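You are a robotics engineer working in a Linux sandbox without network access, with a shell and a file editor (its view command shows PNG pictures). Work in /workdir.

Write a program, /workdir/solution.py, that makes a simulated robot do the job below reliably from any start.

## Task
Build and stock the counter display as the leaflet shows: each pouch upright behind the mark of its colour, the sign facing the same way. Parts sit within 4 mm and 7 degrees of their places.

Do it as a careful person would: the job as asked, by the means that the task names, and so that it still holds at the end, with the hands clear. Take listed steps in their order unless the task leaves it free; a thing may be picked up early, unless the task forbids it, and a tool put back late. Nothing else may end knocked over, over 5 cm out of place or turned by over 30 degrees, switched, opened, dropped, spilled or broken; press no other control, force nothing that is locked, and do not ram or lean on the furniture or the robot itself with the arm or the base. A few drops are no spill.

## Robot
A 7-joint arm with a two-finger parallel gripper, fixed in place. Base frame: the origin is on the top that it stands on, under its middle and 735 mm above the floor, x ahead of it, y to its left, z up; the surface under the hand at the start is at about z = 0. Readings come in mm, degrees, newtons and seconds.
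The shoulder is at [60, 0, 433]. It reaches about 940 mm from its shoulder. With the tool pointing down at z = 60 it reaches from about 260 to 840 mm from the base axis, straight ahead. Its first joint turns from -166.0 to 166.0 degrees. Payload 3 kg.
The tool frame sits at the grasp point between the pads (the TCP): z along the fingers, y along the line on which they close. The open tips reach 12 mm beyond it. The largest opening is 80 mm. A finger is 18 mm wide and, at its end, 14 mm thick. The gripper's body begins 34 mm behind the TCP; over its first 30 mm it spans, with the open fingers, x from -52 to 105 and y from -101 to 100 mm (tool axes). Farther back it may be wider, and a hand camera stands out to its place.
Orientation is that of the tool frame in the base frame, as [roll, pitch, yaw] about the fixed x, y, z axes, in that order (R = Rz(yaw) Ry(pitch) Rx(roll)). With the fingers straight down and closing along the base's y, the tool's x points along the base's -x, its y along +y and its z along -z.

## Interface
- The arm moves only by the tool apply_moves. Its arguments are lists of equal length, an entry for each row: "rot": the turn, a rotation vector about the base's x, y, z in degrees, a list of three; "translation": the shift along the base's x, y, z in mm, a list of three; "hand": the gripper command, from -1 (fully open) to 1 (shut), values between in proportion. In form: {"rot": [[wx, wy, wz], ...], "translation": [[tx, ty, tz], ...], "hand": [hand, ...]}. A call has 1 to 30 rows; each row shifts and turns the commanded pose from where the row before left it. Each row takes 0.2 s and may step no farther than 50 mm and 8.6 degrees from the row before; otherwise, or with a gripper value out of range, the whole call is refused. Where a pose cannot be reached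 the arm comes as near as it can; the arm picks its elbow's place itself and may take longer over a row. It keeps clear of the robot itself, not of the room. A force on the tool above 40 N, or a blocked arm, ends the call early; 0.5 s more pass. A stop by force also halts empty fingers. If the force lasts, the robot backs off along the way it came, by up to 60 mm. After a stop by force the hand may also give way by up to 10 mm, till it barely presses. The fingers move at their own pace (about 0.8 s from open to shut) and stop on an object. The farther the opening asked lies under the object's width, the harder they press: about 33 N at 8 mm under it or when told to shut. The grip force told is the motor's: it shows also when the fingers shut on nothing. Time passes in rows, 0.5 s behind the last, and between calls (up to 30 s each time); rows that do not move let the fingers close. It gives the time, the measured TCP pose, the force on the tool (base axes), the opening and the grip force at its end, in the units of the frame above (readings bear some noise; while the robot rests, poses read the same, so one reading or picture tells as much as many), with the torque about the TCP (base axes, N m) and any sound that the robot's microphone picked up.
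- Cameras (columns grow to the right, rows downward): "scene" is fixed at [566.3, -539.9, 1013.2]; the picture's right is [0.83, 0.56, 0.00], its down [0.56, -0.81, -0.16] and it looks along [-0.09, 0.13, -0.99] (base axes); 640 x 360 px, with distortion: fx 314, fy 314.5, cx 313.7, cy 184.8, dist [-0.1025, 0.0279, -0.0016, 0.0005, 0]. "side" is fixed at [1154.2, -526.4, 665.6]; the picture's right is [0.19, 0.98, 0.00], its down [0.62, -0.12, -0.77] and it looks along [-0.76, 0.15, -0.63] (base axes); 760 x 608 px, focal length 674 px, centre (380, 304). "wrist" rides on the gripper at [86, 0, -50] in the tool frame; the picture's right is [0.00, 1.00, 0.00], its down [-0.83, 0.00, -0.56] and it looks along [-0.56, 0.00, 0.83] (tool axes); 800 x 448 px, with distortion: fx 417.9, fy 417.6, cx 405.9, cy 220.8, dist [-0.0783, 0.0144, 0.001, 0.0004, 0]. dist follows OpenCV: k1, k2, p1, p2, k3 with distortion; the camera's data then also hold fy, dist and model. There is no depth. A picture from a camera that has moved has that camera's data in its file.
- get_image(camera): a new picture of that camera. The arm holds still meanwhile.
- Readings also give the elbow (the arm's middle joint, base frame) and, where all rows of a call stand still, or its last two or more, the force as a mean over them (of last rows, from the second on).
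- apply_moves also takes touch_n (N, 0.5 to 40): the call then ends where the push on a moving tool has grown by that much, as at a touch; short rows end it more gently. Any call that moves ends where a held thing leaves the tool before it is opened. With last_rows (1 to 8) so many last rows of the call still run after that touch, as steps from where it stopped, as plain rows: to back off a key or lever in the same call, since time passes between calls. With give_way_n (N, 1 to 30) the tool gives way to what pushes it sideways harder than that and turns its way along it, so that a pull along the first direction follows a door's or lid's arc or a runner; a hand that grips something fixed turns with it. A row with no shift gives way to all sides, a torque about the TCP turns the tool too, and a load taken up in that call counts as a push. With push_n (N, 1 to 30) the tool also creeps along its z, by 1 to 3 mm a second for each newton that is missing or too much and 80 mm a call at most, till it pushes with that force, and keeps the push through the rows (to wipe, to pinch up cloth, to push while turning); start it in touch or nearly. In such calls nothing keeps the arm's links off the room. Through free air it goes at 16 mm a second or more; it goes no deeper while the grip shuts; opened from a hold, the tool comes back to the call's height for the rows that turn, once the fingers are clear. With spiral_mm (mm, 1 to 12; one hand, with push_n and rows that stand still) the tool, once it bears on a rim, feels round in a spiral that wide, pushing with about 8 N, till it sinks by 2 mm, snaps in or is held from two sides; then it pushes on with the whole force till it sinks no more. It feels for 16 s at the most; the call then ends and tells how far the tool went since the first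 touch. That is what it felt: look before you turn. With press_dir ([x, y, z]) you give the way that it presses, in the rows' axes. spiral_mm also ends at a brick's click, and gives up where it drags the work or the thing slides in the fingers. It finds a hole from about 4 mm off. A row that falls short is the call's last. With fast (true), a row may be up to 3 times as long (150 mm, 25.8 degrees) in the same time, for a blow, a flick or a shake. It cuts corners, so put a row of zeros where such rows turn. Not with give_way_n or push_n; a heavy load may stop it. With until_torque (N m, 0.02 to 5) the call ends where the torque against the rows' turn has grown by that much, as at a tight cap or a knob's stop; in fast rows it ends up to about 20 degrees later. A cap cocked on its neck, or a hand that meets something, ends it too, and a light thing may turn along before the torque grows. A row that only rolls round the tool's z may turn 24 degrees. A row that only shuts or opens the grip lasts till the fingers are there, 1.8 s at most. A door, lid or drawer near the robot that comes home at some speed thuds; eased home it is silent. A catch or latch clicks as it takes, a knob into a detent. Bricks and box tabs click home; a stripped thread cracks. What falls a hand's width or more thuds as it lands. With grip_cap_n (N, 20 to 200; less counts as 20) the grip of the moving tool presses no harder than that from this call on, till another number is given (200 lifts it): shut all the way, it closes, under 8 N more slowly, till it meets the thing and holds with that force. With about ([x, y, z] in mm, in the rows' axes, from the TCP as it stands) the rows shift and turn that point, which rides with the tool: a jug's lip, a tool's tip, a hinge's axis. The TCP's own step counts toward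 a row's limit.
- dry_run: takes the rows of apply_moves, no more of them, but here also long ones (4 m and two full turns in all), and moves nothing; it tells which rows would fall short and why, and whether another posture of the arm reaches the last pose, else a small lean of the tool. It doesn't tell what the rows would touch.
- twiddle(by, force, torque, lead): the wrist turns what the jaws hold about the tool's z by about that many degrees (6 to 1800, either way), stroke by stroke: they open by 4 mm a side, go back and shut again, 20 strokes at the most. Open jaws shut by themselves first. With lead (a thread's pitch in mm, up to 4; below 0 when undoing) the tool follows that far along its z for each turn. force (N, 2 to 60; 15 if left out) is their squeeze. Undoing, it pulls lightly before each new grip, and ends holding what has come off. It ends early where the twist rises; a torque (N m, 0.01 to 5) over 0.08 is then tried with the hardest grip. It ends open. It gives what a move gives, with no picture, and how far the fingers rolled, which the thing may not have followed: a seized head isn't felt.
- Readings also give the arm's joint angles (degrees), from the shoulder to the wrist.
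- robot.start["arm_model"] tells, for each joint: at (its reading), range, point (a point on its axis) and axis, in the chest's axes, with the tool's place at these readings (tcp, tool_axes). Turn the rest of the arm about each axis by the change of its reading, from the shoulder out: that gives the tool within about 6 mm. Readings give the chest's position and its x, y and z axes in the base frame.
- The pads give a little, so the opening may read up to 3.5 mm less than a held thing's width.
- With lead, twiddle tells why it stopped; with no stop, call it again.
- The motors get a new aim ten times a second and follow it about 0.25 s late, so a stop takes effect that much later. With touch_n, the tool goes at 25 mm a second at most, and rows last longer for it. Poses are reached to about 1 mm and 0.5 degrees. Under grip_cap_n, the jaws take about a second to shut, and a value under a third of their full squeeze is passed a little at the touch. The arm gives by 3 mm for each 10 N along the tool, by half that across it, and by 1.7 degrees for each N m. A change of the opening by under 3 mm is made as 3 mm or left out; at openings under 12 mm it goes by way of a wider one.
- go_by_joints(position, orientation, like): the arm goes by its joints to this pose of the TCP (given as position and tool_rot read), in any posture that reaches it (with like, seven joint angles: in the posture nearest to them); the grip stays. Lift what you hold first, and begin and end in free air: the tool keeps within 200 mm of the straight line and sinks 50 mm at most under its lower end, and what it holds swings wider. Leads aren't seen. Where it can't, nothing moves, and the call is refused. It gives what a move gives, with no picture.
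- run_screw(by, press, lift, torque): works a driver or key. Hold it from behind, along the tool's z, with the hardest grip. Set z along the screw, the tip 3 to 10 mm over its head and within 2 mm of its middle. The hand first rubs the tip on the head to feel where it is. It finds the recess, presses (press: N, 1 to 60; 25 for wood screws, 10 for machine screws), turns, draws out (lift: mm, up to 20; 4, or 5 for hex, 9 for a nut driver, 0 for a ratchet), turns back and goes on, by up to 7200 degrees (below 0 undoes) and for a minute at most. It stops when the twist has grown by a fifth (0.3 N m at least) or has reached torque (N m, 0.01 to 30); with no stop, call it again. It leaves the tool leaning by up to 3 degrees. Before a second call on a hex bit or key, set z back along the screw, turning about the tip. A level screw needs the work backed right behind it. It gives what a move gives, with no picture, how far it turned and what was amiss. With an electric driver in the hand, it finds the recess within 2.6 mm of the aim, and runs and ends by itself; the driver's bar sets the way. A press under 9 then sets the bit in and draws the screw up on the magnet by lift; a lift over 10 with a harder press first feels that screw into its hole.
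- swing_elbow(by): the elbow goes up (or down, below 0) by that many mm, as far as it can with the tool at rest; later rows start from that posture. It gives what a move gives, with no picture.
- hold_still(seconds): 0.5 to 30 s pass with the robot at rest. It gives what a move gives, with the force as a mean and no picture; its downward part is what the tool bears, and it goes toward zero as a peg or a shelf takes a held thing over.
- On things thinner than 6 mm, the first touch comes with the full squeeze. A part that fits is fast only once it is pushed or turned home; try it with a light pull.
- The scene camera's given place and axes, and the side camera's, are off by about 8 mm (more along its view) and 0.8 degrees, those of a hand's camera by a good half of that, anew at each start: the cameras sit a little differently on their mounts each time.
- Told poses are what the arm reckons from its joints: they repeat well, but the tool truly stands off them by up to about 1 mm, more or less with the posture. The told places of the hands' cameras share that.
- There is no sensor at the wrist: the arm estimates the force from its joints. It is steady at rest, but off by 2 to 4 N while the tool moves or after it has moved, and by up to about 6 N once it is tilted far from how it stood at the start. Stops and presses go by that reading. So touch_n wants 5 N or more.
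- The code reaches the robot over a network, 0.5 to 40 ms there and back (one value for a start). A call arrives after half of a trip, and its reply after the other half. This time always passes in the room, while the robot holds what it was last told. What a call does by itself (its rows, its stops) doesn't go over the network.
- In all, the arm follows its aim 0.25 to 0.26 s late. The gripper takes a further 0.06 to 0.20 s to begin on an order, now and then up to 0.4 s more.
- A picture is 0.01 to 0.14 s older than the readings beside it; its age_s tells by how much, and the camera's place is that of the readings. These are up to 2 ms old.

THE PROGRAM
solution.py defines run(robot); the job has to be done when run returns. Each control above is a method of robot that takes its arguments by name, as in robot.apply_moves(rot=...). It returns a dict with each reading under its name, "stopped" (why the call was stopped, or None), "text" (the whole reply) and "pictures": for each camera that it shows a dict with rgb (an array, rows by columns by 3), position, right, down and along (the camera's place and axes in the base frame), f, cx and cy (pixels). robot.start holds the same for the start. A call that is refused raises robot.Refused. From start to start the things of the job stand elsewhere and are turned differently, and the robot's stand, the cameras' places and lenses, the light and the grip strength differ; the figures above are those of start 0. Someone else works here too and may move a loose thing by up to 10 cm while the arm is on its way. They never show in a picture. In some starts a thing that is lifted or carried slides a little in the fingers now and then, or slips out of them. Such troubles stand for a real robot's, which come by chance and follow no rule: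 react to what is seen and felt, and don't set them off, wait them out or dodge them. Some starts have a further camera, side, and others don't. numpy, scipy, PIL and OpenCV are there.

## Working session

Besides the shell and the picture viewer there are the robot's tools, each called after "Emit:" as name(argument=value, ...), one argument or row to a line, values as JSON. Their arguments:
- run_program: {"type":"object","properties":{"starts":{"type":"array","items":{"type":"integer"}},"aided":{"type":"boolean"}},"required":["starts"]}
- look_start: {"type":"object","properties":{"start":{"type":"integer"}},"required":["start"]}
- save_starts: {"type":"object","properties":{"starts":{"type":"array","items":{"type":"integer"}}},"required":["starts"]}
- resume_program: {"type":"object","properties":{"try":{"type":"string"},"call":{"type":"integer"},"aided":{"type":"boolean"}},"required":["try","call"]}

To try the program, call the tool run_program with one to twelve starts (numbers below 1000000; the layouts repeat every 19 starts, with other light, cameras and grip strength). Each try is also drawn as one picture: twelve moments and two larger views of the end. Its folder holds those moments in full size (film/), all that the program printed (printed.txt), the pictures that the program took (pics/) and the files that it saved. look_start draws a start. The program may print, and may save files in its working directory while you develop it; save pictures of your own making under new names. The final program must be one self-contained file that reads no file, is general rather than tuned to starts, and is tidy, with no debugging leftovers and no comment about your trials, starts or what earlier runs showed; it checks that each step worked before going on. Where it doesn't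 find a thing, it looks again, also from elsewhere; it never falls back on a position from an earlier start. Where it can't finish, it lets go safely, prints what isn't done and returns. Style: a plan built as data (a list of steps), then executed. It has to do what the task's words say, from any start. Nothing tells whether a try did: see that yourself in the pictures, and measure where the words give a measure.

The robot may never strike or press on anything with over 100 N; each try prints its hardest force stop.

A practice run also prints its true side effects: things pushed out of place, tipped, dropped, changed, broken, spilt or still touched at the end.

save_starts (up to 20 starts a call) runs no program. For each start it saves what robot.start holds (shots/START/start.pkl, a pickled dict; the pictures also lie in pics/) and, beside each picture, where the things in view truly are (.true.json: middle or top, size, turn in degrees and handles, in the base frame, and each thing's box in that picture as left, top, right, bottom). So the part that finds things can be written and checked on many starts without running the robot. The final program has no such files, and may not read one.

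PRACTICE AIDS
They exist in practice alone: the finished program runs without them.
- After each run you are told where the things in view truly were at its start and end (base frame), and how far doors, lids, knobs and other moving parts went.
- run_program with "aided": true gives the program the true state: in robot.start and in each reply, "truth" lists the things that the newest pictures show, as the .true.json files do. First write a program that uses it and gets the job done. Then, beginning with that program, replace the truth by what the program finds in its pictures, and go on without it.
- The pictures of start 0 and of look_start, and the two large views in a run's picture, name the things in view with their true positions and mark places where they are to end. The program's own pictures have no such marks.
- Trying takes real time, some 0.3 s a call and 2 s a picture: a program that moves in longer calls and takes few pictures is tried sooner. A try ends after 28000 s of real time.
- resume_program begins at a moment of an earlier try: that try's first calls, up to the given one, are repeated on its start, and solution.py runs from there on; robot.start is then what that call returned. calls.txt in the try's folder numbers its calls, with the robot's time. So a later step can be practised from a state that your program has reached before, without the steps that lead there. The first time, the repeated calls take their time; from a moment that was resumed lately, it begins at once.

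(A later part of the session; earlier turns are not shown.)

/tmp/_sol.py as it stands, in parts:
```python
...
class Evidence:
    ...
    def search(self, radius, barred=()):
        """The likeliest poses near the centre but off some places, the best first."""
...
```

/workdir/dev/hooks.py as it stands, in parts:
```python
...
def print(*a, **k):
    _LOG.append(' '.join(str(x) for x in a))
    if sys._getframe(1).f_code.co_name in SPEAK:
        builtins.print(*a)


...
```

Emit:
run_program(
  starts=[115,116,117,118],
)

```text
start 115: the program ran to its end; ended at 1166 s after 698 calls; force stops 0; side effects: none; picture: runs/039_start115/film.png
truly, at the start (base frame, mm): display base middle [426.0, -286.0, 12.0], turned 78.0 degrees; display side middle [56.0, -221.0, 90.0], turned 2.0 degrees; display side middle [146.0, -218.0, 90.0], turned 2.0 degrees; blue step block middle [671.0, -396.0, 37.0], turned -5.0 degrees; pink rail middle [113.0, -432.0, 24.0], turned 2.0 degrees; pink rail middle [112.0, -392.0, 24.0], turned 2.0 degrees; pink rail middle [110.0, -352.0, 24.0], turned 2.0 degrees; yellow sign board middle [109.0, -312.0, 40.0], turned 2.0 degrees; chilli pouch middle [597.0, -326.0, 52.0], turned -5.0 degrees; lime pouch middle [677.0, -334.0, 52.0], turned -5.0 degrees; cheese pouch middle [756.0, -341.0, 52.0], turned -5.0 degrees; cheese pouch middle [604.0, -247.0, 52.0], turned -5.0 degrees; chilli pouch middle [684.0, -254.0, 52.0], turned -5.0 degrees; lime pouch middle [764.0, -261.0, 52.0], turned -5.0 degrees; counter display leaflet middle [394.0, -5.0, 133.0], turned -4.0 degrees; pouch tray middle [681.0, -289.0, 13.0], turned -5.0 degrees
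truly, at the end (base frame, mm): display base middle [424.0, -285.0, 12.0], turned 78.0 degrees; display side middle [445.0, -193.0, 94.0], turned 78.0 degrees; display side middle [403.0, -378.0, 94.0], turned 78.0 degrees; blue step block middle [416.0, -283.0, 47.0], turned 78.0 degrees; pink rail middle [463.0, -293.0, 48.0], turned 77.0 degrees; pink rail middle [432.0, -286.0, 88.0], turned -103.0 degrees; pink rail middle [401.0, -281.0, 123.0], turned -103.0 degrees; yellow sign board middle [385.0, -277.0, 176.0], turned 77.0 degrees; chilli pouch middle [460.0, -231.0, 70.0], turned 77.0 degrees; lime pouch middle [403.0, -342.0, 110.0], turned -103.0 degrees; cheese pouch middle [416.0, -283.0, 110.0], turned 77.0 degrees; cheese pouch middle [447.0, -290.0, 70.0], turned 77.0 degrees; chilli pouch middle [428.0, -226.0, 110.0], turned 77.0 degrees; lime pouch middle [434.0, -348.0, 70.0], turned 78.0 degrees; counter display leaflet middle [394.0, -5.0, 133.0], turned -4.0 degrees; pouch tray middle [681.0, -289.0, 13.0], turned -5.0 degrees
The display is done.
   base [ 423.5 -285.3] 77.2 marks ('green', 'yellow', 'red')
END calls 698 pics 140 time 1165.9 cpu 217

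start 116: the program ran to its end; ended at 1392 s after 742 calls; force stops 0; side effects: none; picture: runs/039_start116/film.png
truly, at the start (base frame, mm): display base middle [418.0, -267.0, 12.0], turned 77.0 degrees; display side middle [63.0, -213.0, 90.0], turned 1.0 degrees; display side middle [153.0, -212.0, 90.0], turned 1.0 degrees; blue step block middle [675.0, -425.0, 37.0], turned -6.0 degrees; pink rail middle [115.0, -426.0, 24.0], turned 1.0 degrees; pink rail middle [115.0, -386.0, 24.0], turned 1.0 degrees; pink rail middle [115.0, -346.0, 24.0], turned 1.0 degrees; yellow sign board middle [114.0, -306.0, 40.0], turned 1.0 degrees; chilli pouch middle [602.0, -354.0, 52.0], turned -6.0 degrees; lime pouch middle [682.0, -363.0, 52.0], turned -6.0 degrees; cheese pouch middle [761.0, -371.0, 52.0], turned -6.0 degrees; cheese pouch middle [611.0, -275.0, 52.0], turned -6.0 degrees; chilli pouch middle [690.0, -283.0, 52.0], turned -6.0 degrees; lime pouch middle [770.0, -292.0, 52.0], turned -6.0 degrees; counter display leaflet middle [445.0, 7.0, 133.0], turned -6.0 degrees; pouch tray middle [687.0, -318.0, 13.0], turned -6.0 degrees
truly, at the end (base frame, mm): display base middle [416.0, -267.0, 12.0], turned 77.0 degrees; display side middle [436.0, -174.0, 94.0], turned 78.0 degrees; display side middle [396.0, -360.0, 94.0], turned 77.0 degrees; blue step block middle [408.0, -265.0, 47.0], turned 77.0 degrees; pink rail middle [455.0, -276.0, 48.0], turned 78.0 degrees; pink rail middle [424.0, -269.0, 88.0], turned 78.0 degrees; pink rail middle [392.0, -263.0, 123.0], turned -102.0 degrees; yellow sign board middle [377.0, -259.0, 176.0], turned 77.0 degrees; chilli pouch middle [420.0, -207.0, 110.0], turned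 77.0 degrees; lime pouch middle [395.0, -324.0, 110.0], turned -103.0 degrees; cheese pouch middle [407.0, -265.0, 110.0], turned 77.0 degrees; cheese pouch middle [439.0, -271.0, 70.0], turned 77.0 degrees; chilli pouch middle [452.0, -214.0, 70.0], turned 77.0 degrees; lime pouch middle [426.0, -331.0, 70.0], turned -103.0 degrees; counter display leaflet middle [445.0, 7.0, 133.0], turned -6.0 degrees; pouch tray middle [687.0, -318.0, 13.0], turned -6.0 degrees
The display is done.
   base [ 415.2 -267. ] 77.2 marks ('green', 'yellow', 'red')
END calls 742 pics 161 time 1391.7 cpu 382

start 117: the program ran to its end; ended at 1480 s after 837 calls; force stops 0; side effects: none; picture: runs/039_start117/film.png
truly, at the start (base frame, mm): display base middle [540.0, 50.0, 12.0], turned -150.0 degrees; display side middle [670.0, -306.0, 90.0], turned 135.0 degrees; display side middle [606.0, -243.0, 90.0], turned 135.0 degrees; blue step block middle [374.0, 303.0, 37.0], turned 135.0 degrees; pink rail middle [785.0, -120.0, 24.0], turned 135.0 degrees; pink rail middle [757.0, -148.0, 24.0], turned 135.0 degrees; pink rail middle [728.0, -177.0, 24.0], turned 135.0 degrees; yellow sign board middle [700.0, -205.0, 40.0], turned 135.0 degrees; chilli pouch middle [386.0, 202.0, 52.0], turned 135.0 degrees; lime pouch middle [329.0, 259.0, 52.0], turned 135.0 degrees; cheese pouch middle [273.0, 315.0, 52.0], turned 135.0 degrees; cheese pouch middle [329.0, 146.0, 52.0], turned 135.0 degrees; chilli pouch middle [272.0, 202.0, 52.0], turned 135.0 degrees; lime pouch middle [216.0, 259.0, 52.0], turned 135.0 degrees; counter display leaflet middle [304.0, -249.0, 133.0], turned 124.0 degrees; display parts tray middle [697.0, -209.0, 13.0],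 turned 135.0 degrees
truly, at the end (base frame, mm): display base middle [540.0, 49.0, 12.0], turned -150.0 degrees; display side middle [458.0, 2.0, 94.0], turned -150.0 degrees; display side middle [622.0, 98.0, 94.0], turned -150.0 degrees; blue step block middle [544.0, 43.0, 47.0], turned -150.0 degrees; pink rail middle [520.0, 84.0, 48.0], turned 30.0 degrees; pink rail middle [536.0, 57.0, 88.0], turned 30.0 degrees; pink rail middle [553.0, 29.0, 123.0], turned 30.0 degrees; yellow sign board middle [560.0, 15.0, 176.0], turned -150.0 degrees; chilli pouch middle [476.0, 41.0, 70.0], turned 30.0 degrees; lime pouch middle [578.0, 101.0, 70.0], turned 30.0 degrees; cheese pouch middle [528.0, 71.0, 70.0], turned 30.0 degrees; cheese pouch middle [545.0, 43.0, 110.0], turned -150.0 degrees; chilli pouch middle [493.0, 13.0, 110.0], turned -149.0 degrees; lime pouch middle [594.0, 73.0, 110.0], turned 30.0 degrees; pouch tray middle [297.0, 227.0, 13.0], turned 135.0 degrees
Setback: a move was stopped: stopped in row 8: the held thing left the tool; the commanded pose is now the measured one
The display is done.
   base [539.1  48.9] -149.8 marks ('green', 'yellow', 'red')
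END calls 837 pics 169 time 1480.3 cpu 303

start 118: the program ran to its end; ended at 1270 s after 743 calls; force stops 0; side effects: none; picture: runs/039_start118/film.png
truly, at the start (base frame, mm): display base middle [401.0, 373.0, 12.0], turned 98.0 degrees; display side middle [707.0, 257.0, 90.0], turned 180.0 degrees; display side middle [617.0, 258.0, 90.0], turned 180.0 degrees; blue step block middle [66.0, 490.0, 37.0], turned -178.0 degrees; pink rail middle [658.0, 471.0, 24.0], turned 180.0 degrees; pink rail middle [658.0, 431.0, 24.0], turned 180.0 degrees; pink rail middle [658.0, 391.0, 24.0], turned 180.0 degrees; yellow sign board middle [658.0, 351.0, 40.0], turned 180.0 degrees; chilli pouch middle [148.0, 430.0, 52.0], turned -178.0 degrees; lime pouch middle [68.0, 427.0, 52.0], turned -178.0 degrees; cheese pouch middle [-11.0, 424.0, 52.0], turned -178.0 degrees; cheese pouch middle [152.0, 350.0, 52.0], turned -178.0 degrees; chilli pouch middle [72.0, 347.0, 52.0], turned -178.0 degrees; lime pouch middle [-8.0, 344.0, 52.0], turned -178.0 degrees; pouch tray middle [70.0, 382.0, 13.0], turned -178.0 degrees
truly, at the end (base frame, mm): display base middle [399.0, 373.0, 12.0], turned 98.0 degrees; display side middle [412.0, 278.0, 94.0], turned 98.0 degrees; display side middle [386.0, 466.0, 94.0], turned 98.0 degrees; blue step block middle [391.0, 372.0, 47.0], turned 98.0 degrees; pink rail middle [439.0, 377.0, 48.0], turned 98.0 degrees; pink rail middle [375.0, 370.0, 123.0], turned -83.0 degrees; pink rail middle [406.0, 374.0, 88.0], turned -82.0 degrees; yellow sign board middle [359.0, 366.0, 176.0], turned 98.0 degrees; chilli pouch middle [414.0, 434.0, 70.0], turned 97.0 degrees; lime pouch middle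 [431.0, 318.0, 70.0], turned 98.0 degrees; cheese pouch middle [424.0, 376.0, 70.0], turned 98.0 degrees; cheese pouch middle [391.0, 372.0, 110.0], turned 97.0 degrees; chilli pouch middle [383.0, 430.0, 110.0], turned 98.0 degrees; lime pouch middle [399.0, 313.0, 110.0], turned 98.0 degrees; counter display leaflet middle [421.0, 40.0, 133.0], turned 178.0 degrees; display parts tray middle [658.0, 346.0, 13.0], turned 180.0 degrees
Setback: a swing was stopped: the held thing left the tool; the commanded pose is now the measured one
The display is done.
   base [399.1 372.2] 97.8 marks ('green', 'yellow', 'red')
END calls 743 pics 157 time 1270.1 cpu 258
```

```bash
cd /workdir; ls runs/039_start115; cat dev/swing2.py | head -40; cat dev/lg.sh; cp -r src src_039
```

```text
calls.txt
film
film.png
log.txt
pics
printed.txt
shots.pkl
solution.py
import sys,os; sys.path.insert(0,'/workdir/dev')
from shots import *
D=pickle.load(open('/tmp/swing.pkl','rb')); R=[]
for c in D:
    taken=c['shots'][0]['held'][1]; row=[]
    for s in c['shots'][:3]:
        v=view_of(s); piv=taken@shift(z=4)
        f=fit_edges([v],POUCH.shape,v.tool@inv(taken),(3,1.2,0.3,0.4,0.4,0.4),[],piv)
        d=difference(v.tool@inv(taken)@piv,f.pose@piv); row+=[d[0],f.support]
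    R.append([c['err'][0]*c['sign'],*row,np.degrees(np.arcsin(taken[0,2]))])
    print(c['run'],c['nums'][0],c['step'][:12].ljust(12),np.round(R[-1],1),c['terr'] if len(c['terr']) else '')
R=np.array(R); pickle.dump(R,open('/tmp/R.pkl','wb'))
print(np.corrcoef(R[:,0],[R[:,1],R[:,3],R[:,5],R[:,5]+R[:,3],R[:,5]-R[:,1]])[0], R[:,0].mean(), R[:,0].std())
#!/bin/bash
# lg.sh RUN_startN from to width
F="fit fit \[.base|spot_display|lead |leaflet|fit judge|spot_standing|select|measure_grip.* v\[[0-9]+,"
grep -n -v -E "$F" /workdir/runs/$1/log.txt | awk -F: -v a=$2 -v b=$3 '$1>=a && $1<=b' | cut -c1-${4:-200}
```

View /workdir/runs/039_start117/film.png

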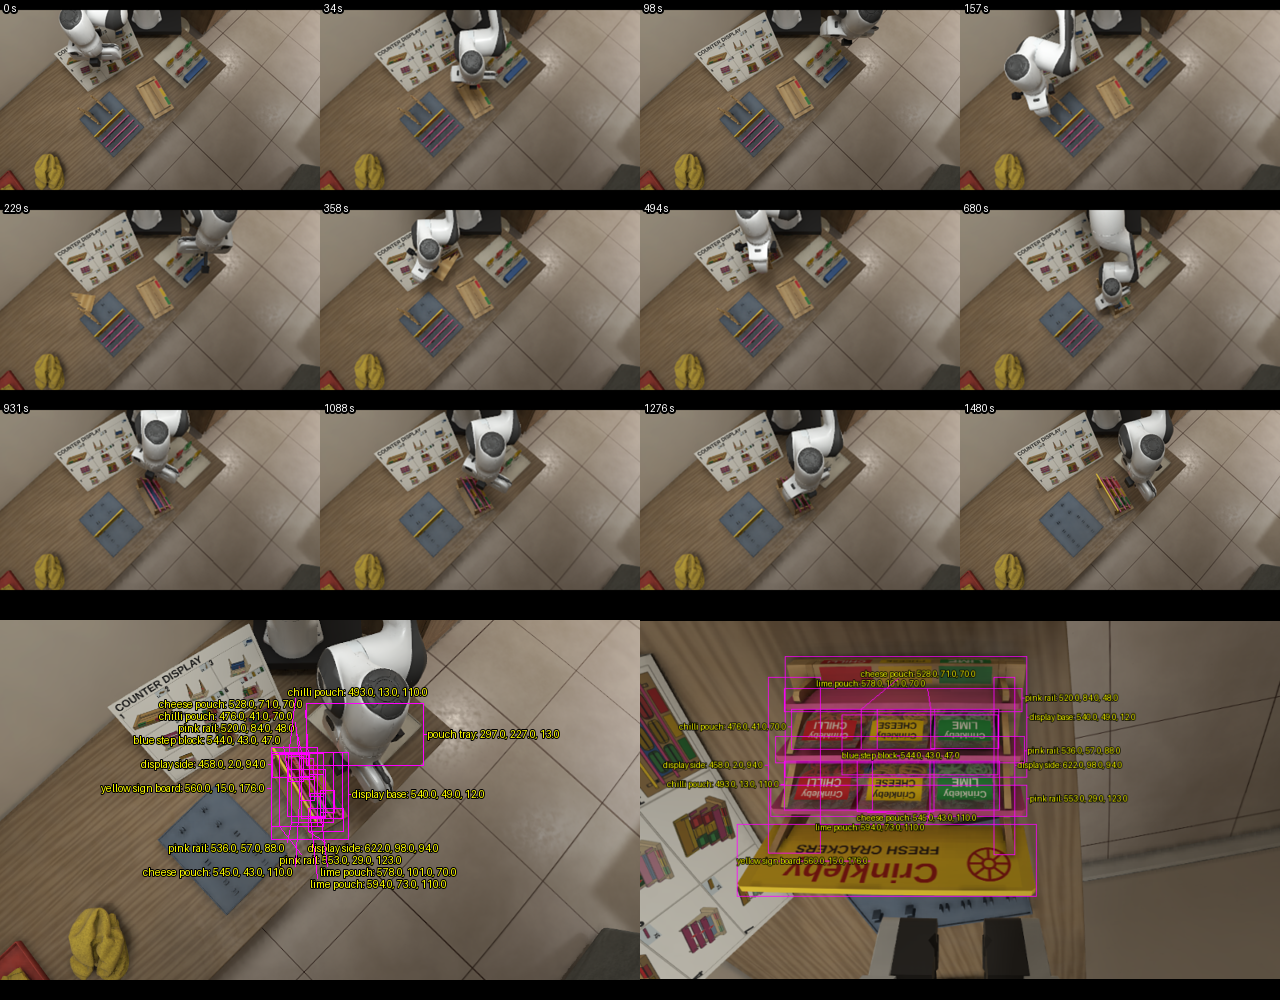

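```bash
cd /workdir; cat > dev/chk.py <<'EOF'
"""usage: chk.py  (reads lines: name bx by yaw  then x y z triples)"""
import sys, numpy as np
S=[('side',-95.2,0,94),('side',95.2,0,94),('step',0,8,47),('rail',0,-40,48),('rail',0,-8,88),('rail',0,24,123),('sign',0,40,176)]
S+=[('pouch',x,8.3,110) for x in(-59.1,0,59.1)]+[('pouch',x,-24.3,70) for x in(-59.1,0,59.1)]
for line in sys.stdin:
    w=line.replace(',',' ').split()
    if not w: continue
    v=np.array(w[1:],float); b=v[:2]; a=np.radians(v[2]); R=np.array([[np.cos(a),np.sin(a)],[-np.sin(a),np.cos(a)]])
    out=[]
    for p in v[3:].reshape(-1,3):
        q=np.r_[R@(p[:2]-b),p[2]]
        s=min(S,key=lambda s:np.linalg.norm(q-s[1:])); d=q-s[1:]
        out.append(f'{s[0]} {d[0]:.1f},{d[1]:.1f}'+(f',z{d[2]:.0f}' if abs(d[2])>1 else ''))
    print(w[0],' | '.join(out))
EOF
python3 dev/chk.py <<'EOF'
115 424 -285 77.4 445 -193 94 403 -378 94 416 -283 47 463 -293 48 432 -286 88 401 -281 123 385 -277 176 460 -231 70 403 -342 110 416 -283 110 447 -290 70 428 -226 110 434 -348 70
116 416 -267 77.3 436 -174 94 396 -360 94 408 -265 47 455 -276 48 424 -269 88 392 -263 123 377 -259 176 420 -207 110 395 -324 110 407 -265 110 439 -271 70 452 -214 70 426 -331 70
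117 540 49 -149.8 458 2 94 622 98 94 544 43 47 520 84 48 536 57 88 553 29 123 560 15 176 476 41 70 578 101 70 528 71 70 545 43 110 493 13 110 594 73 110
118 399 373 97.8 412 278 94 386 466 94 391 372 47 439 377 48 375 370 123 406 374 88 359 366 176 414 434 70 431 318 70 424 376 70 391 372 110 383 430 110 399 313 110
EOF
for s in 115 116 117 118; do echo == $s; grep -c "> take" runs/039_start$s/log.txt; done; dev/lg.sh 039_start115 1 140 180
```

```text
115 side -0.8,-0.4 | side -0.1,0.2 | step 0.2,0.2 | rail 0.7,0.2 | rail 0.8,-0.0 | rail -1.1,-0.7 | sign -0.7,-0.2 | pouch 1.5,0.9 | pouch -1.1,-0.2 | pouch 0.2,-0.1 | pouch 0.1,0.8 | pouch -0.6,0.7 | pouch -0.2,0.8
116 side -0.1,0.9 | side 0.1,-0.9 | step 0.2,0.2 | rail -0.2,-0.0 | rail -0.2,-0.2 | rail -1.4,0.3 | sign -0.8,-0.2 | pouch 0.3,1.0 | pouch -1.1,-0.3 | pouch -0.0,0.9 | pouch 1.2,1.0 | pouch 0.5,0.8 | pouch -1.1,0.5
117 side -0.7,-0.6 | side -0.3,-1.1 | step -0.4,-0.8 | rail -0.3,-0.3 | rail -0.6,-0.9 | rail -1.2,-0.2 | sign -0.2,-0.6 | pouch 0.2,-1.0 | pouch 0.1,-1.5 | pouch -0.7,-0.8 | pouch -1.3,-0.6 | pouch -0.4,-0.8 | pouch 0.4,-1.9
118 side -0.7,0.0 | side -1.3,0.3 | step 0.1,0.1 | rail -1.5,-0.2 | rail 0.3,0.2 | rail 0.0,0.9 | sign -1.5,0.6 | pouch -0.7,1.2 | pouch 0.3,0.1 | pouch -0.4,-0.9 | pouch 0.1,-0.2 | pouch -0.5,-0.2 | pouch -0.3,-0.2
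== 115
0
== 116
0
== 117
0
== 118
0
1:[0] t=0.0 survey
7:    mount [ 0.71  0.42  4.99 -0.24 -0.01  0.43] quality 1.00 views 6 base [ 425.42 -285.79   -0.05    0.05   -0.02   77.1 ]
8:[32] t=47.2 recall_parts
9:    missing {'side card': 2, 'step block blue': 1, 'rail pink': 3, 'pouch yellow': 2, 'pouch green': 2, 'pouch red': 2, 'sign yellow': 1} cpu 0.0 []
26:    missing {'side card': 2, 'rail pink': 3, 'sign yellow': 1} cpu 24.6 []
41:    missing {} cpu 24.0 []
45:    missing {} cpu 75.4 []
48:    grasp [ 0.    4.   95.86] z [ 0.    0.48 -0.87] x [0.   0.87 0.48] lean 0 cost 4.4 at [ 146.87 -217.7     7.05] seat [-95.2   0.   10. ] width 5.5 cpu 3.8
49:[55] t=119.0 take left side
50:    fit fit ['side'] v[16, 17] d=[-0.51  0.72  0.86  0.21 -0.09 -0.02] s=0.83 n=461 ends=0.82 w=2
51:    fit fit ['side'] v[18] d=[-0.3  -0.09  0.3   0.22 -0.08  0.1 ] s=0.90 n=151 ends=0.85 w=1
52:    EVENT held thing not in view 19
53:    fit measure_grip ['side'] v[19] d=[-0.03  0.47  0.01  0.16 -0.09  0.13] s=0.90 n=104 ends=0.91 w=1
54:[76] t=183.5 seat left side
55:    EVENT held thing not in view 20
56:    fit measure_grip ['side'] v[20] d=[-0.08  0.63  0.18  0.02 -0.05  0.07] s=0.88 n=106 ends=0.89 w=1
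58:    EVENT held thing not in view 21
59:    fit measure_grip ['side'] v[21] d=[ 0.15  0.86 -0.02 -0.3   0.11 -0.08] s=0.76 n=104 ends=0.77 w=1
61:  [86] apply_moves t=196.9 p=[395.7, -378.8, 123.6] F=[0.8, 2.0, -0.5] o=5.6 j=[-44, 34, -1, 118, -16, 50, -19] stop=stopped in row 3: the force on the tool changed by as much a
62:    EVENT held thing not in view 22
63:    fit measure_grip ['side'] v[22] d=[-0.13  0.61  0.27  0.09  0.58  0.11] s=0.84 n=104 ends=0.84 w=1
65:  [93] apply_moves t=205.3 p=[400.2, -378.6, 105.8] F=[-0.7, 2.8, 0.3] o=5.6 j=[-42, 39, -2, 113, -16, 54, -18] stop=stopped in row 14: the force on the tool changed by as much 
66:    EVENT held thing not in view 23
67:    fit measure_grip ['side'] v[23] d=[ 0.04  0.8   0.01 -0.22  0.53 -0.04] s=0.76 n=94 ends=0.76 w=1
69:[95] t=206.4 release
70:[97] t=209.7 inspect
77:    grasp [ 0.    4.   95.86] z [ 0.    0.48 -0.87] x [0.   0.87 0.48] lean 0 cost 5.2 at [  56.99 -220.1     7.01] seat [95.2  0.  10. ] width 5.5 cpu 1.2
78:[107] t=223.2 take right side
79:    fit fit ['side'] v[26, 27] d=[-0.9   1.46  0.6   0.07 -0.08  0.09] s=0.86 n=458 ends=0.82 w=2
80:    fit fit ['side'] v[28] d=[ 0.01 -0.61  0.24  0.25 -0.07  0.17] s=0.89 n=197 ends=0.85 w=1
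81:    EVENT held thing not in view 29
82:    fit measure_grip ['side'] v[29] d=[-0.55  0.5   0.02  0.18 -0.01  0.15] s=0.88 n=104 ends=0.89 w=1
83:[129] t=257.2 seat right side
84:    EVENT held thing not in view 30
85:    fit measure_grip ['side'] v[30] d=[-0.63  0.66 -0.01  0.03 -0.05  0.05] s=0.88 n=104 ends=0.89 w=1
87:    EVENT held thing not in view 31
88:    fit measure_grip ['side'] v[31] d=[-0.52  0.84  0.13 -0.17  0.13 -0.02] s=0.85 n=104 ends=0.85 w=1
90:  [148] apply_moves t=277.7 p=[436.8, -191.7, 123.5] F=[0.6, 0.6, -0.3] o=5.6 j=[-25, 26, -1, 134, -8, 44, -6] stop=stopped in row 4: the force on the tool changed by as much a 
91:    EVENT held thing not in view 32
92:    fit measure_grip ['side'] v[32] d=[-0.45  0.56 -0.31 -0.04  0.67  0.04] s=0.89 n=102 ends=0.90 w=1
94:  [153] apply_moves t=281.9 p=[435.5, -190.8, 123.5] F=[2.1, 1.3, -0.2] o=5.6 j=[-25, 26, 0, 134, -8, 43, -6] stop=stopped in row 4: the force on the tool changed by as much a [
95:    EVENT held thing not in view 33
96:    fit measure_grip ['side'] v[33] d=[-0.72  0.52  0.    0.03  1.27  0.06] s=0.90 n=100 ends=0.90 w=1
98:  [165] apply_moves t=294.2 p=[440.5, -192.3, 105.9] F=[-0.5, 1.8, -0.4] o=5.6 j=[-24, 31, -1, 129, -7, 48, -6] stop=stopped in row 15: the force on the tool changed by as much 
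99:    EVENT held thing not in view 34
100:    fit measure_grip ['side'] v[34] d=[ 0.24  0.91 -0.47  0.11  1.01  0.13] s=0.79 n=94 ends=0.80 w=1
102:[167] t=295.2 release
103:[169] t=298.1 inspect
110:    grasp [32.  16.  61.5] z [ 0.  0. -1.] x [-1.  0. -0.] lean 0 cost 2.7 at [ 670.08 -396.69    5.74] seat [ 0.  8. 16.] width 5.5 cpu 2.1
111:[179] t=311.9 take step block
112:    fit fit ['step block'] v[37, 38] d=[0.3  0.43 0.32 0.1  0.02 0.02] s=0.96 n=565 ends=0.99 w=2
113:    fit fit ['step block'] v[39] d=[ 0.06  0.11  0.6  -0.15 -0.04  0.  ] s=0.71 n=105 ends=0.75 w=1
114:    EVENT held thing not in view 40
115:    fit measure_grip ['step block'] v[40] d=[-0.    0.51 -0.15  0.07 -0.01  0.28] s=0.73 n=71 ends=0.00 w=1
116:    fit measure_grip ['step block'] v[40] d=[-0.    0.5  -0.19  0.02 -0.01  0.29] s=0.74 n=69 ends=0.00 w=1
117:    fit measure_grip ['step block'] v[40] d=[-0.01  0.5  -0.2   0.02 -0.01  0.28] s=0.72 n=69 ends=0.00 w=1
118:[200] t=346.4 seat step block
119:    EVENT held thing not in view 41
120:    fit measure_grip ['step block'] v[41] d=[-0.    0.59  0.   -0.01  0.03  0.34] s=0.79 n=70 ends=0.00 w=1
122:    EVENT held thing not in view 42
123:    fit measure_grip ['step block'] v[42] d=[-0.    0.63  0.06  0.05 -0.02  0.33] s=0.80 n=70 ends=0.00 w=1
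125:    EVENT held thing not in view 43
126:    fit measure_grip ['step block'] v[43] d=[-0.    0.59  0.05  0.05 -0.01  0.3 ] s=0.82 n=71 ends=0.00 w=1
128:  [218] apply_moves t=382.4 p=[407.1, -248.9, 78.4] F=[-0.1, -0.3, 0.8] o=5.6 j=[-36, 31, 0, 146, 1, 4, -114] stop=stopped in row 3: the force on the tool changed by as much a 
129:    EVENT held thing not in view 44
130:    fit measure_grip ['step block'] v[44] d=[-0.    0.58 -0.22  0.02 -0.18  0.45] s=0.84 n=68 ends=0.00 w=1
132:[220] t=383.4 release
133:[222] t=386.3 inspect
140:    grasp [ 0.  0. 24.] z [ 0.  0. -1.] x [-1.  0. -0.] lean 0 cost 0.5 at [ 112.56 -431.71    5.72] seat [  0. -40.  30.] width 5.5 cpu 10.3
```

```bash
cd /workdir; cat > dev/hops.py <<'EOF'
import sys,re,glob
for d in sys.argv[1:]:
    out=[];cur=None
    for l in open(d+'/log.txt'):
        m=re.match(r'\[(\d+)\] t=[\d.]+ (\w+) ?(.*)',l)
        if m:
            if cur: out.append(f'{cur[0]}:{len(cur[1])-2}'+(f'({cur[2]})' if 'side' in cur[0] else ''))
            cur=[''.join(w[0] for w in m[3].split()[:-1])+m[3].split()[-1],set(),None] if m[2]=='seat' else None
        elif cur:
            m=re.search(r'measure_grip.* v\[(\d+)\] d=\[([^\]]*)\]',l)
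            if m:
                cur[1].add(m[1])
                if len(cur[1])==2: cur[2]=m[2].split()[1]
    print(d[5:],' '.join(out))
EOF
python3 dev/hops.py $(ls -d runs/03[6-9]_* | while read d; do [ -f $d/log.txt ] && echo $d; done)
```

```text
036_start1 fmpouch:1 flpouch:1 frpouch:1
036_start10 fmpouch:1
036_start2 fmpouch:1 flpouch:1
036_start4 fmpouch:1 flpouch:1 frpouch:1
037_start101 lside:3(1.82) rside:1(2.47) sblock:2 frail:1 mrail:1 brail:6 bmpouch:1 blpouch:1 brpouch:1 fmpouch:1 flpouch:1 frpouch:1 sign:1
037_start102 lside:1(-0.96) rside:1(-0.73) sblock:2 frail:1 mrail:1 brail:1 bmpouch:1 blpouch:1 brpouch:-2 brpouch:1 fmpouch:1 flpouch:1 frpouch:-2 frpouch:1 sign:1
037_start103 lside:1(0.23) rside:1(0.3) sblock:2 frail:1 mrail:1 brail:1 bmpouch:1 blpouch:1 brpouch:1 fmpouch:1 flpouch:1 frpouch:1 sign:1
037_start104 lside:2(1.08) rside:4(1.2) sblock:2 frail:1 mrail:1 brail:1 bmpouch:1 blpouch:1 brpouch:1 fmpouch:1 flpouch:1 frpouch:1 sign:1
038_start105 lside:1(0.06) rside:1(-0.05) sblock:4 frail:1 mrail:1 brail:-2 brail:1 bmpouch:1 blpouch:1 blpouch:1 blpouch:1 blpouch:1 brpouch:1 fmpouch:1 fmpouch:1 flpouch:1 frpouch:1 sign:1
038_start106 lside:1(-0.96) rside:1(-0.74) sblock:2 frail:1 mrail:1 brail:1 bmpouch:1 bmpouch:1 blpouch:1 brpouch:1 fmpouch:1 flpouch:1 frpouch:1 sign:1
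038_start107 lside:5(1.07) lside:2(0.81) rside:1(0.87) sblock:2 frail:1 mrail:1 brail:1 bmpouch:1 blpouch:1 brpouch:1 fmpouch:1 flpouch:1 frpouch:1 sign:1
038_start108 lside:2(-1.13) rside:1(-1.1) sblock:2 frail:1 mrail:1 brail:1 bmpouch:1 blpouch:1 brpouch:1 fmpouch:1 flpouch:1 frpouch:1 sign:1
038_start112 lside:1(1.54) rside:1(1.81) sblock:2 frail:1 mrail:1 brail:1 bmpouch:1 blpouch:1 brpouch:1 brpouch:-2 brpouch:1 fmpouch:1 fmpouch:1 flpouch:1 frpouch:1 frpouch:1 sign:1
038_start113 lside:1(0.2) rside:1(0.56) sblock:4 frail:1 mrail:1 brail:1 bmpouch:1 blpouch:1 brpouch:1 fmpouch:1 flpouch:1 frpouch:1 sign:1
039_start115 lside:2(0.86) rside:3(0.84) sblock:2 frail:1 mrail:1 brail:1 bmpouch:1 blpouch:1 brpouch:1 fmpouch:1 flpouch:1 frpouch:1 sign:1
039_start116 lside:1(0.46) rside:1(0.26) sblock:2 frail:1 mrail:1 brail:1 bmpouch:1 blpouch:1 brpouch:1 fmpouch:1 flpouch:1 frpouch:1 sign:1
039_start117 lside:-2(None) lside:1(-0.29) rside:2(-0.04) sblock:2 frail:1 mrail:1 brail:1 bmpouch:1 blpouch:1 brpouch:1 fmpouch:1 flpouch:1 frpouch:1 sign:1
039_start118 lside:1(-0.38) rside:1(-0.21) sblock:2 frail:1 mrail:1 brail:1 bmpouch:1 blpouch:1 brpouch:1 fmpouch:1 flpouch:1 frpouch:1 sign:-2 sign:1
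```

```bash
cd /workdir; cat dev/inject.py dev/i1.py; cat dev/hooks.py | head -120
```

```text
_run0, _seat0, _undone0 = run, Job.seat, Job.undone


def _seat(self, step):
    todo = CTX.setdefault('drops', None)
    if todo is None:
        CTX['rng'] = np.random.default_rng(int(abs(self.base.pose[0, 3])) // 5 + SEED)
        pool = POOL or SUBSET or range(13)
        todo = CTX['drops'] = [PLAN[i] for i in (DROPS if not isinstance(DROPS, int) else CTX['rng'].choice(pool, DROPS, replace=False))]
    if step in todo:
        todo.remove(step)
        rng = CTX['rng']
        low = rng.random() < LOW
        path = self.planner.climb(self.arm.aim, self.arm.joints, self.hand(), cloud_of(self.things), rng.uniform(50, 200) if low else CARRY)
        self.move(*[tool for tool, _ in path[1:]])
        if not low:
            goal = self.tool_for(shift(z=CARRY - step.seat[2]) @ self.grasp.seat)
            goal[2, 3] = max(goal[2, 3], self.arm.aim[2, 3])
            self.travel(between(self.arm.aim, goal, rng.uniform(*SHARE)))
        self.arm.grip(40); self.arm.rest(2); self.arm.grip(0)
        raise Trouble('injected ' + step.name + ' low' * low)
    _seat0(self, step)


Job.seat = _seat
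Job.undone = lambda self: [s for s in _undone0(self) if SUBSET is None or PLAN.index(s) in SUBSET]


SUBSET, POOL, DROPS, SHARE, SEED, LOW = [9, 10, 11], None, 3, (0.0, 0.35), 1, 0.5
MAXCALLS, MAXCPU = 800, 520


# ================================================================ development hooks
import pickle, time, sys, traceback
np.set_printoptions(precision=2, suppress=True, linewidth=170)
SHOTS, TRUTH, CTX = [], {}, {}
import builtins
_LOG = []


def print(*a, **k):
    _LOG.append(' '.join(str(x) for x in a))
    if sys._getframe(1).f_code.co_name in SPEAK:
        builtins.print(*a)


_KINDS = {'display base': BASE, 'display side': SIDE, 'blue step block': STEP, 'pink rail': RAIL, 'yellow sign board': SIGN, 'chilli pouch': POUCH, 'lime pouch': POUCH, 'cheese pouch': POUCH}
_COL = {'chilli pouch': ('red',) * 3, 'lime pouch': ('green',) * 3, 'cheese pouch': ('yellow',) * 3}


class Spy:
    def __init__(self, robot):
        self._r, self.start, self.Refused, self.n = robot, robot.start, robot.Refused, 0

    def __getattr__(self, name):
        def call(**k):
            self.n += 1
            if self.n > MAXCALLS or time.process_time() > MAXCPU:
                raise RuntimeError('cut off for time')
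            r = getattr(self._r, name)(**k)
            if name == 'get_image':
                CTX['pic'] = r['pictures'][k['camera']]
                CTX['truth'] = r.get('truth')
            elif name != 'hold_still' and (r.get('stopped') or 'ound' in r['text'] or 'short' in r['text'] or VERBOSE):
                print(f"  [{self.n}] {name} t={r['time']} p={r['position']} F={r['wrist_force']} o={r['opening']} j={np.round(r['joint angles']).astype(int).tolist()} stop={str(r['stopped'])[:60]}",
                      [l for l in r['text'].split('\n') if 'ound' in l or 'short' in l])
            return r
        return call


def _events(job, view, truth):
    known = TRUTH.setdefault('known', [])
    held = None
    if job.held is not None and view.tool is not None:
        want = apply(view.tool @ inv(job.grip), job.held.shape.middle)
        cands = [t for t in truth if _KINDS.get(t['name']) is job.held.kind]
        held = min(cands, key=lambda t: np.linalg.norm(want - t['centre']), default=None)
        if held is None:
            print('    EVENT held thing not in view', view.number)
        else:
            off = (view.tool @ inv(job.grip))[:3, :3].T @ (held['centre'] - want)
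            line = f"held {held['name']} v{view.number} off {off} tilt {held['tilt']} o={view.opening}"
            (event if np.linalg.norm(off) > 4 else print)('    ' + line)
    for t in truth:
        if t is held or 'yaw' not in t or 'tilt' not in t:
            continue
        same = [k for k in known if k['name'] == t['name']]
        if not any(np.linalg.norm(np.subtract(k['centre'], t['centre'])) < 2.5 and abs(wrap(k['yaw'] - t['yaw'])) < 2.5 and abs(k['tilt'] - t['tilt']) < 3 for k in same):
            placed = [x for x in job.things if x.step and _KINDS.get(t['name']) is x.kind and np.linalg.norm(x.middle - t['centre']) < 3.5 and t['tilt'] < 4]
            if TRUTH.get('begun') and not placed:
                near = min(same, key=lambda k: np.linalg.norm(np.subtract(k['centre'], t['centre'])), default=None)
                if near:
                    event(f"    moved v{view.number} call {job.arm.robot.n} {t['name']} {t['centre']} yaw {t['yaw']} tilt {t['tilt']} from {near['centre']} yaw {near['yaw']}")
            known.append(t)
    TRUTH['begun'] = True


def event(*a):
    TRUTH['events'] = TRUTH.get('events', 0) + 1
    _LOG.append('EVENT ' + ' '.join(map(str, a)))
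    if TRUTH['events'] <= SAY_EVENTS:
        builtins.print(*a)


def _keep(view, cam):
    job = CTX['job']
    pic = dict(CTX['pic']); pic['rgb'] = cv2.imencode('.jpg', np.ascontiguousarray(pic['rgb'][..., ::-1]), [cv2.IMWRITE_JPEG_QUALITY, 97, cv2.IMWRITE_JPEG_SAMPLING_FACTOR, cv2.IMWRITE_JPEG_SAMPLING_FACTOR_444])[1]
    stack = [f.name for f in traceback.extract_stack() if f.name not in ('look', '_look', '_keep', 'wrapped', '_overview', '<listcomp>')][-3:]
    SHOTS.append(dict(pic=pic, told=view.told, cam=cam, call=job.arm.robot.n, tool=view.tool, opening=view.opening, mount=job.arm.mount, stack=stack, truth=CTX['truth'],
                      things=[(t.kind.name, t.pose, t.colours, t.step and t.step.name) for t in job.things],
                      held=job.held and (job.held.kind.name, job.grip, job.held.colours)))
    view.number = len(SHOTS) - 1
    _events(job, view, CTX['truth'] or [])
    return view


_look0, _over0, _fit0 = Arm.look, Arm.overview, fit_edges
Arm.look = lambda self: _keep(_look0(self), 'wrist')
Arm.overview = lambda self: _keep(_over0(self), 'scene')


def fit_edges(views, shape, place, doubt, others=(), pivot=None):
    f = _fit0(views, shape, place, doubt, others, pivot)
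    who = sys._getframe(1).f_code.co_name.replace('<genexpr>', 'spot_standing')
    if who in LOGFITS:
        piv = shift(*shape.middle) if pivot is None else pivot
        name = [k.name for k in _KINDS.values() if k.shape is shape]
        print(f"    fit {who} {name[:1]} v{[getattr(v, 'number', -1) for v in views]} d={difference(place @ piv, f.pose @ piv)} s={f.support:.2f} n={f.count:.0f} ends={f.ends:.2f} w={f.witnesses}")
    return f


_lead0, _cal0 = next_lead, calibrate


def next_lead(hints, visited):
    r = _lead0(hints, visited)
    print('    lead', r, 'of', [(round(float(w), 2), *np.round(p[:2]).astype(int).tolist()) for w, p in sorted(hints, key=lambda h: -h[0])[:5]])
    return r


def calibrate(*a):
    r = _cal0(*a)
    print('    mount', difference(np.eye(4), r[0]), 'quality %.2f' % r[2], 'views', len(a[0]), 'base', difference(np.eye(4), r[1]))
    return r


_setback0 = Job.note_setback


def _setback(self, trouble):
```

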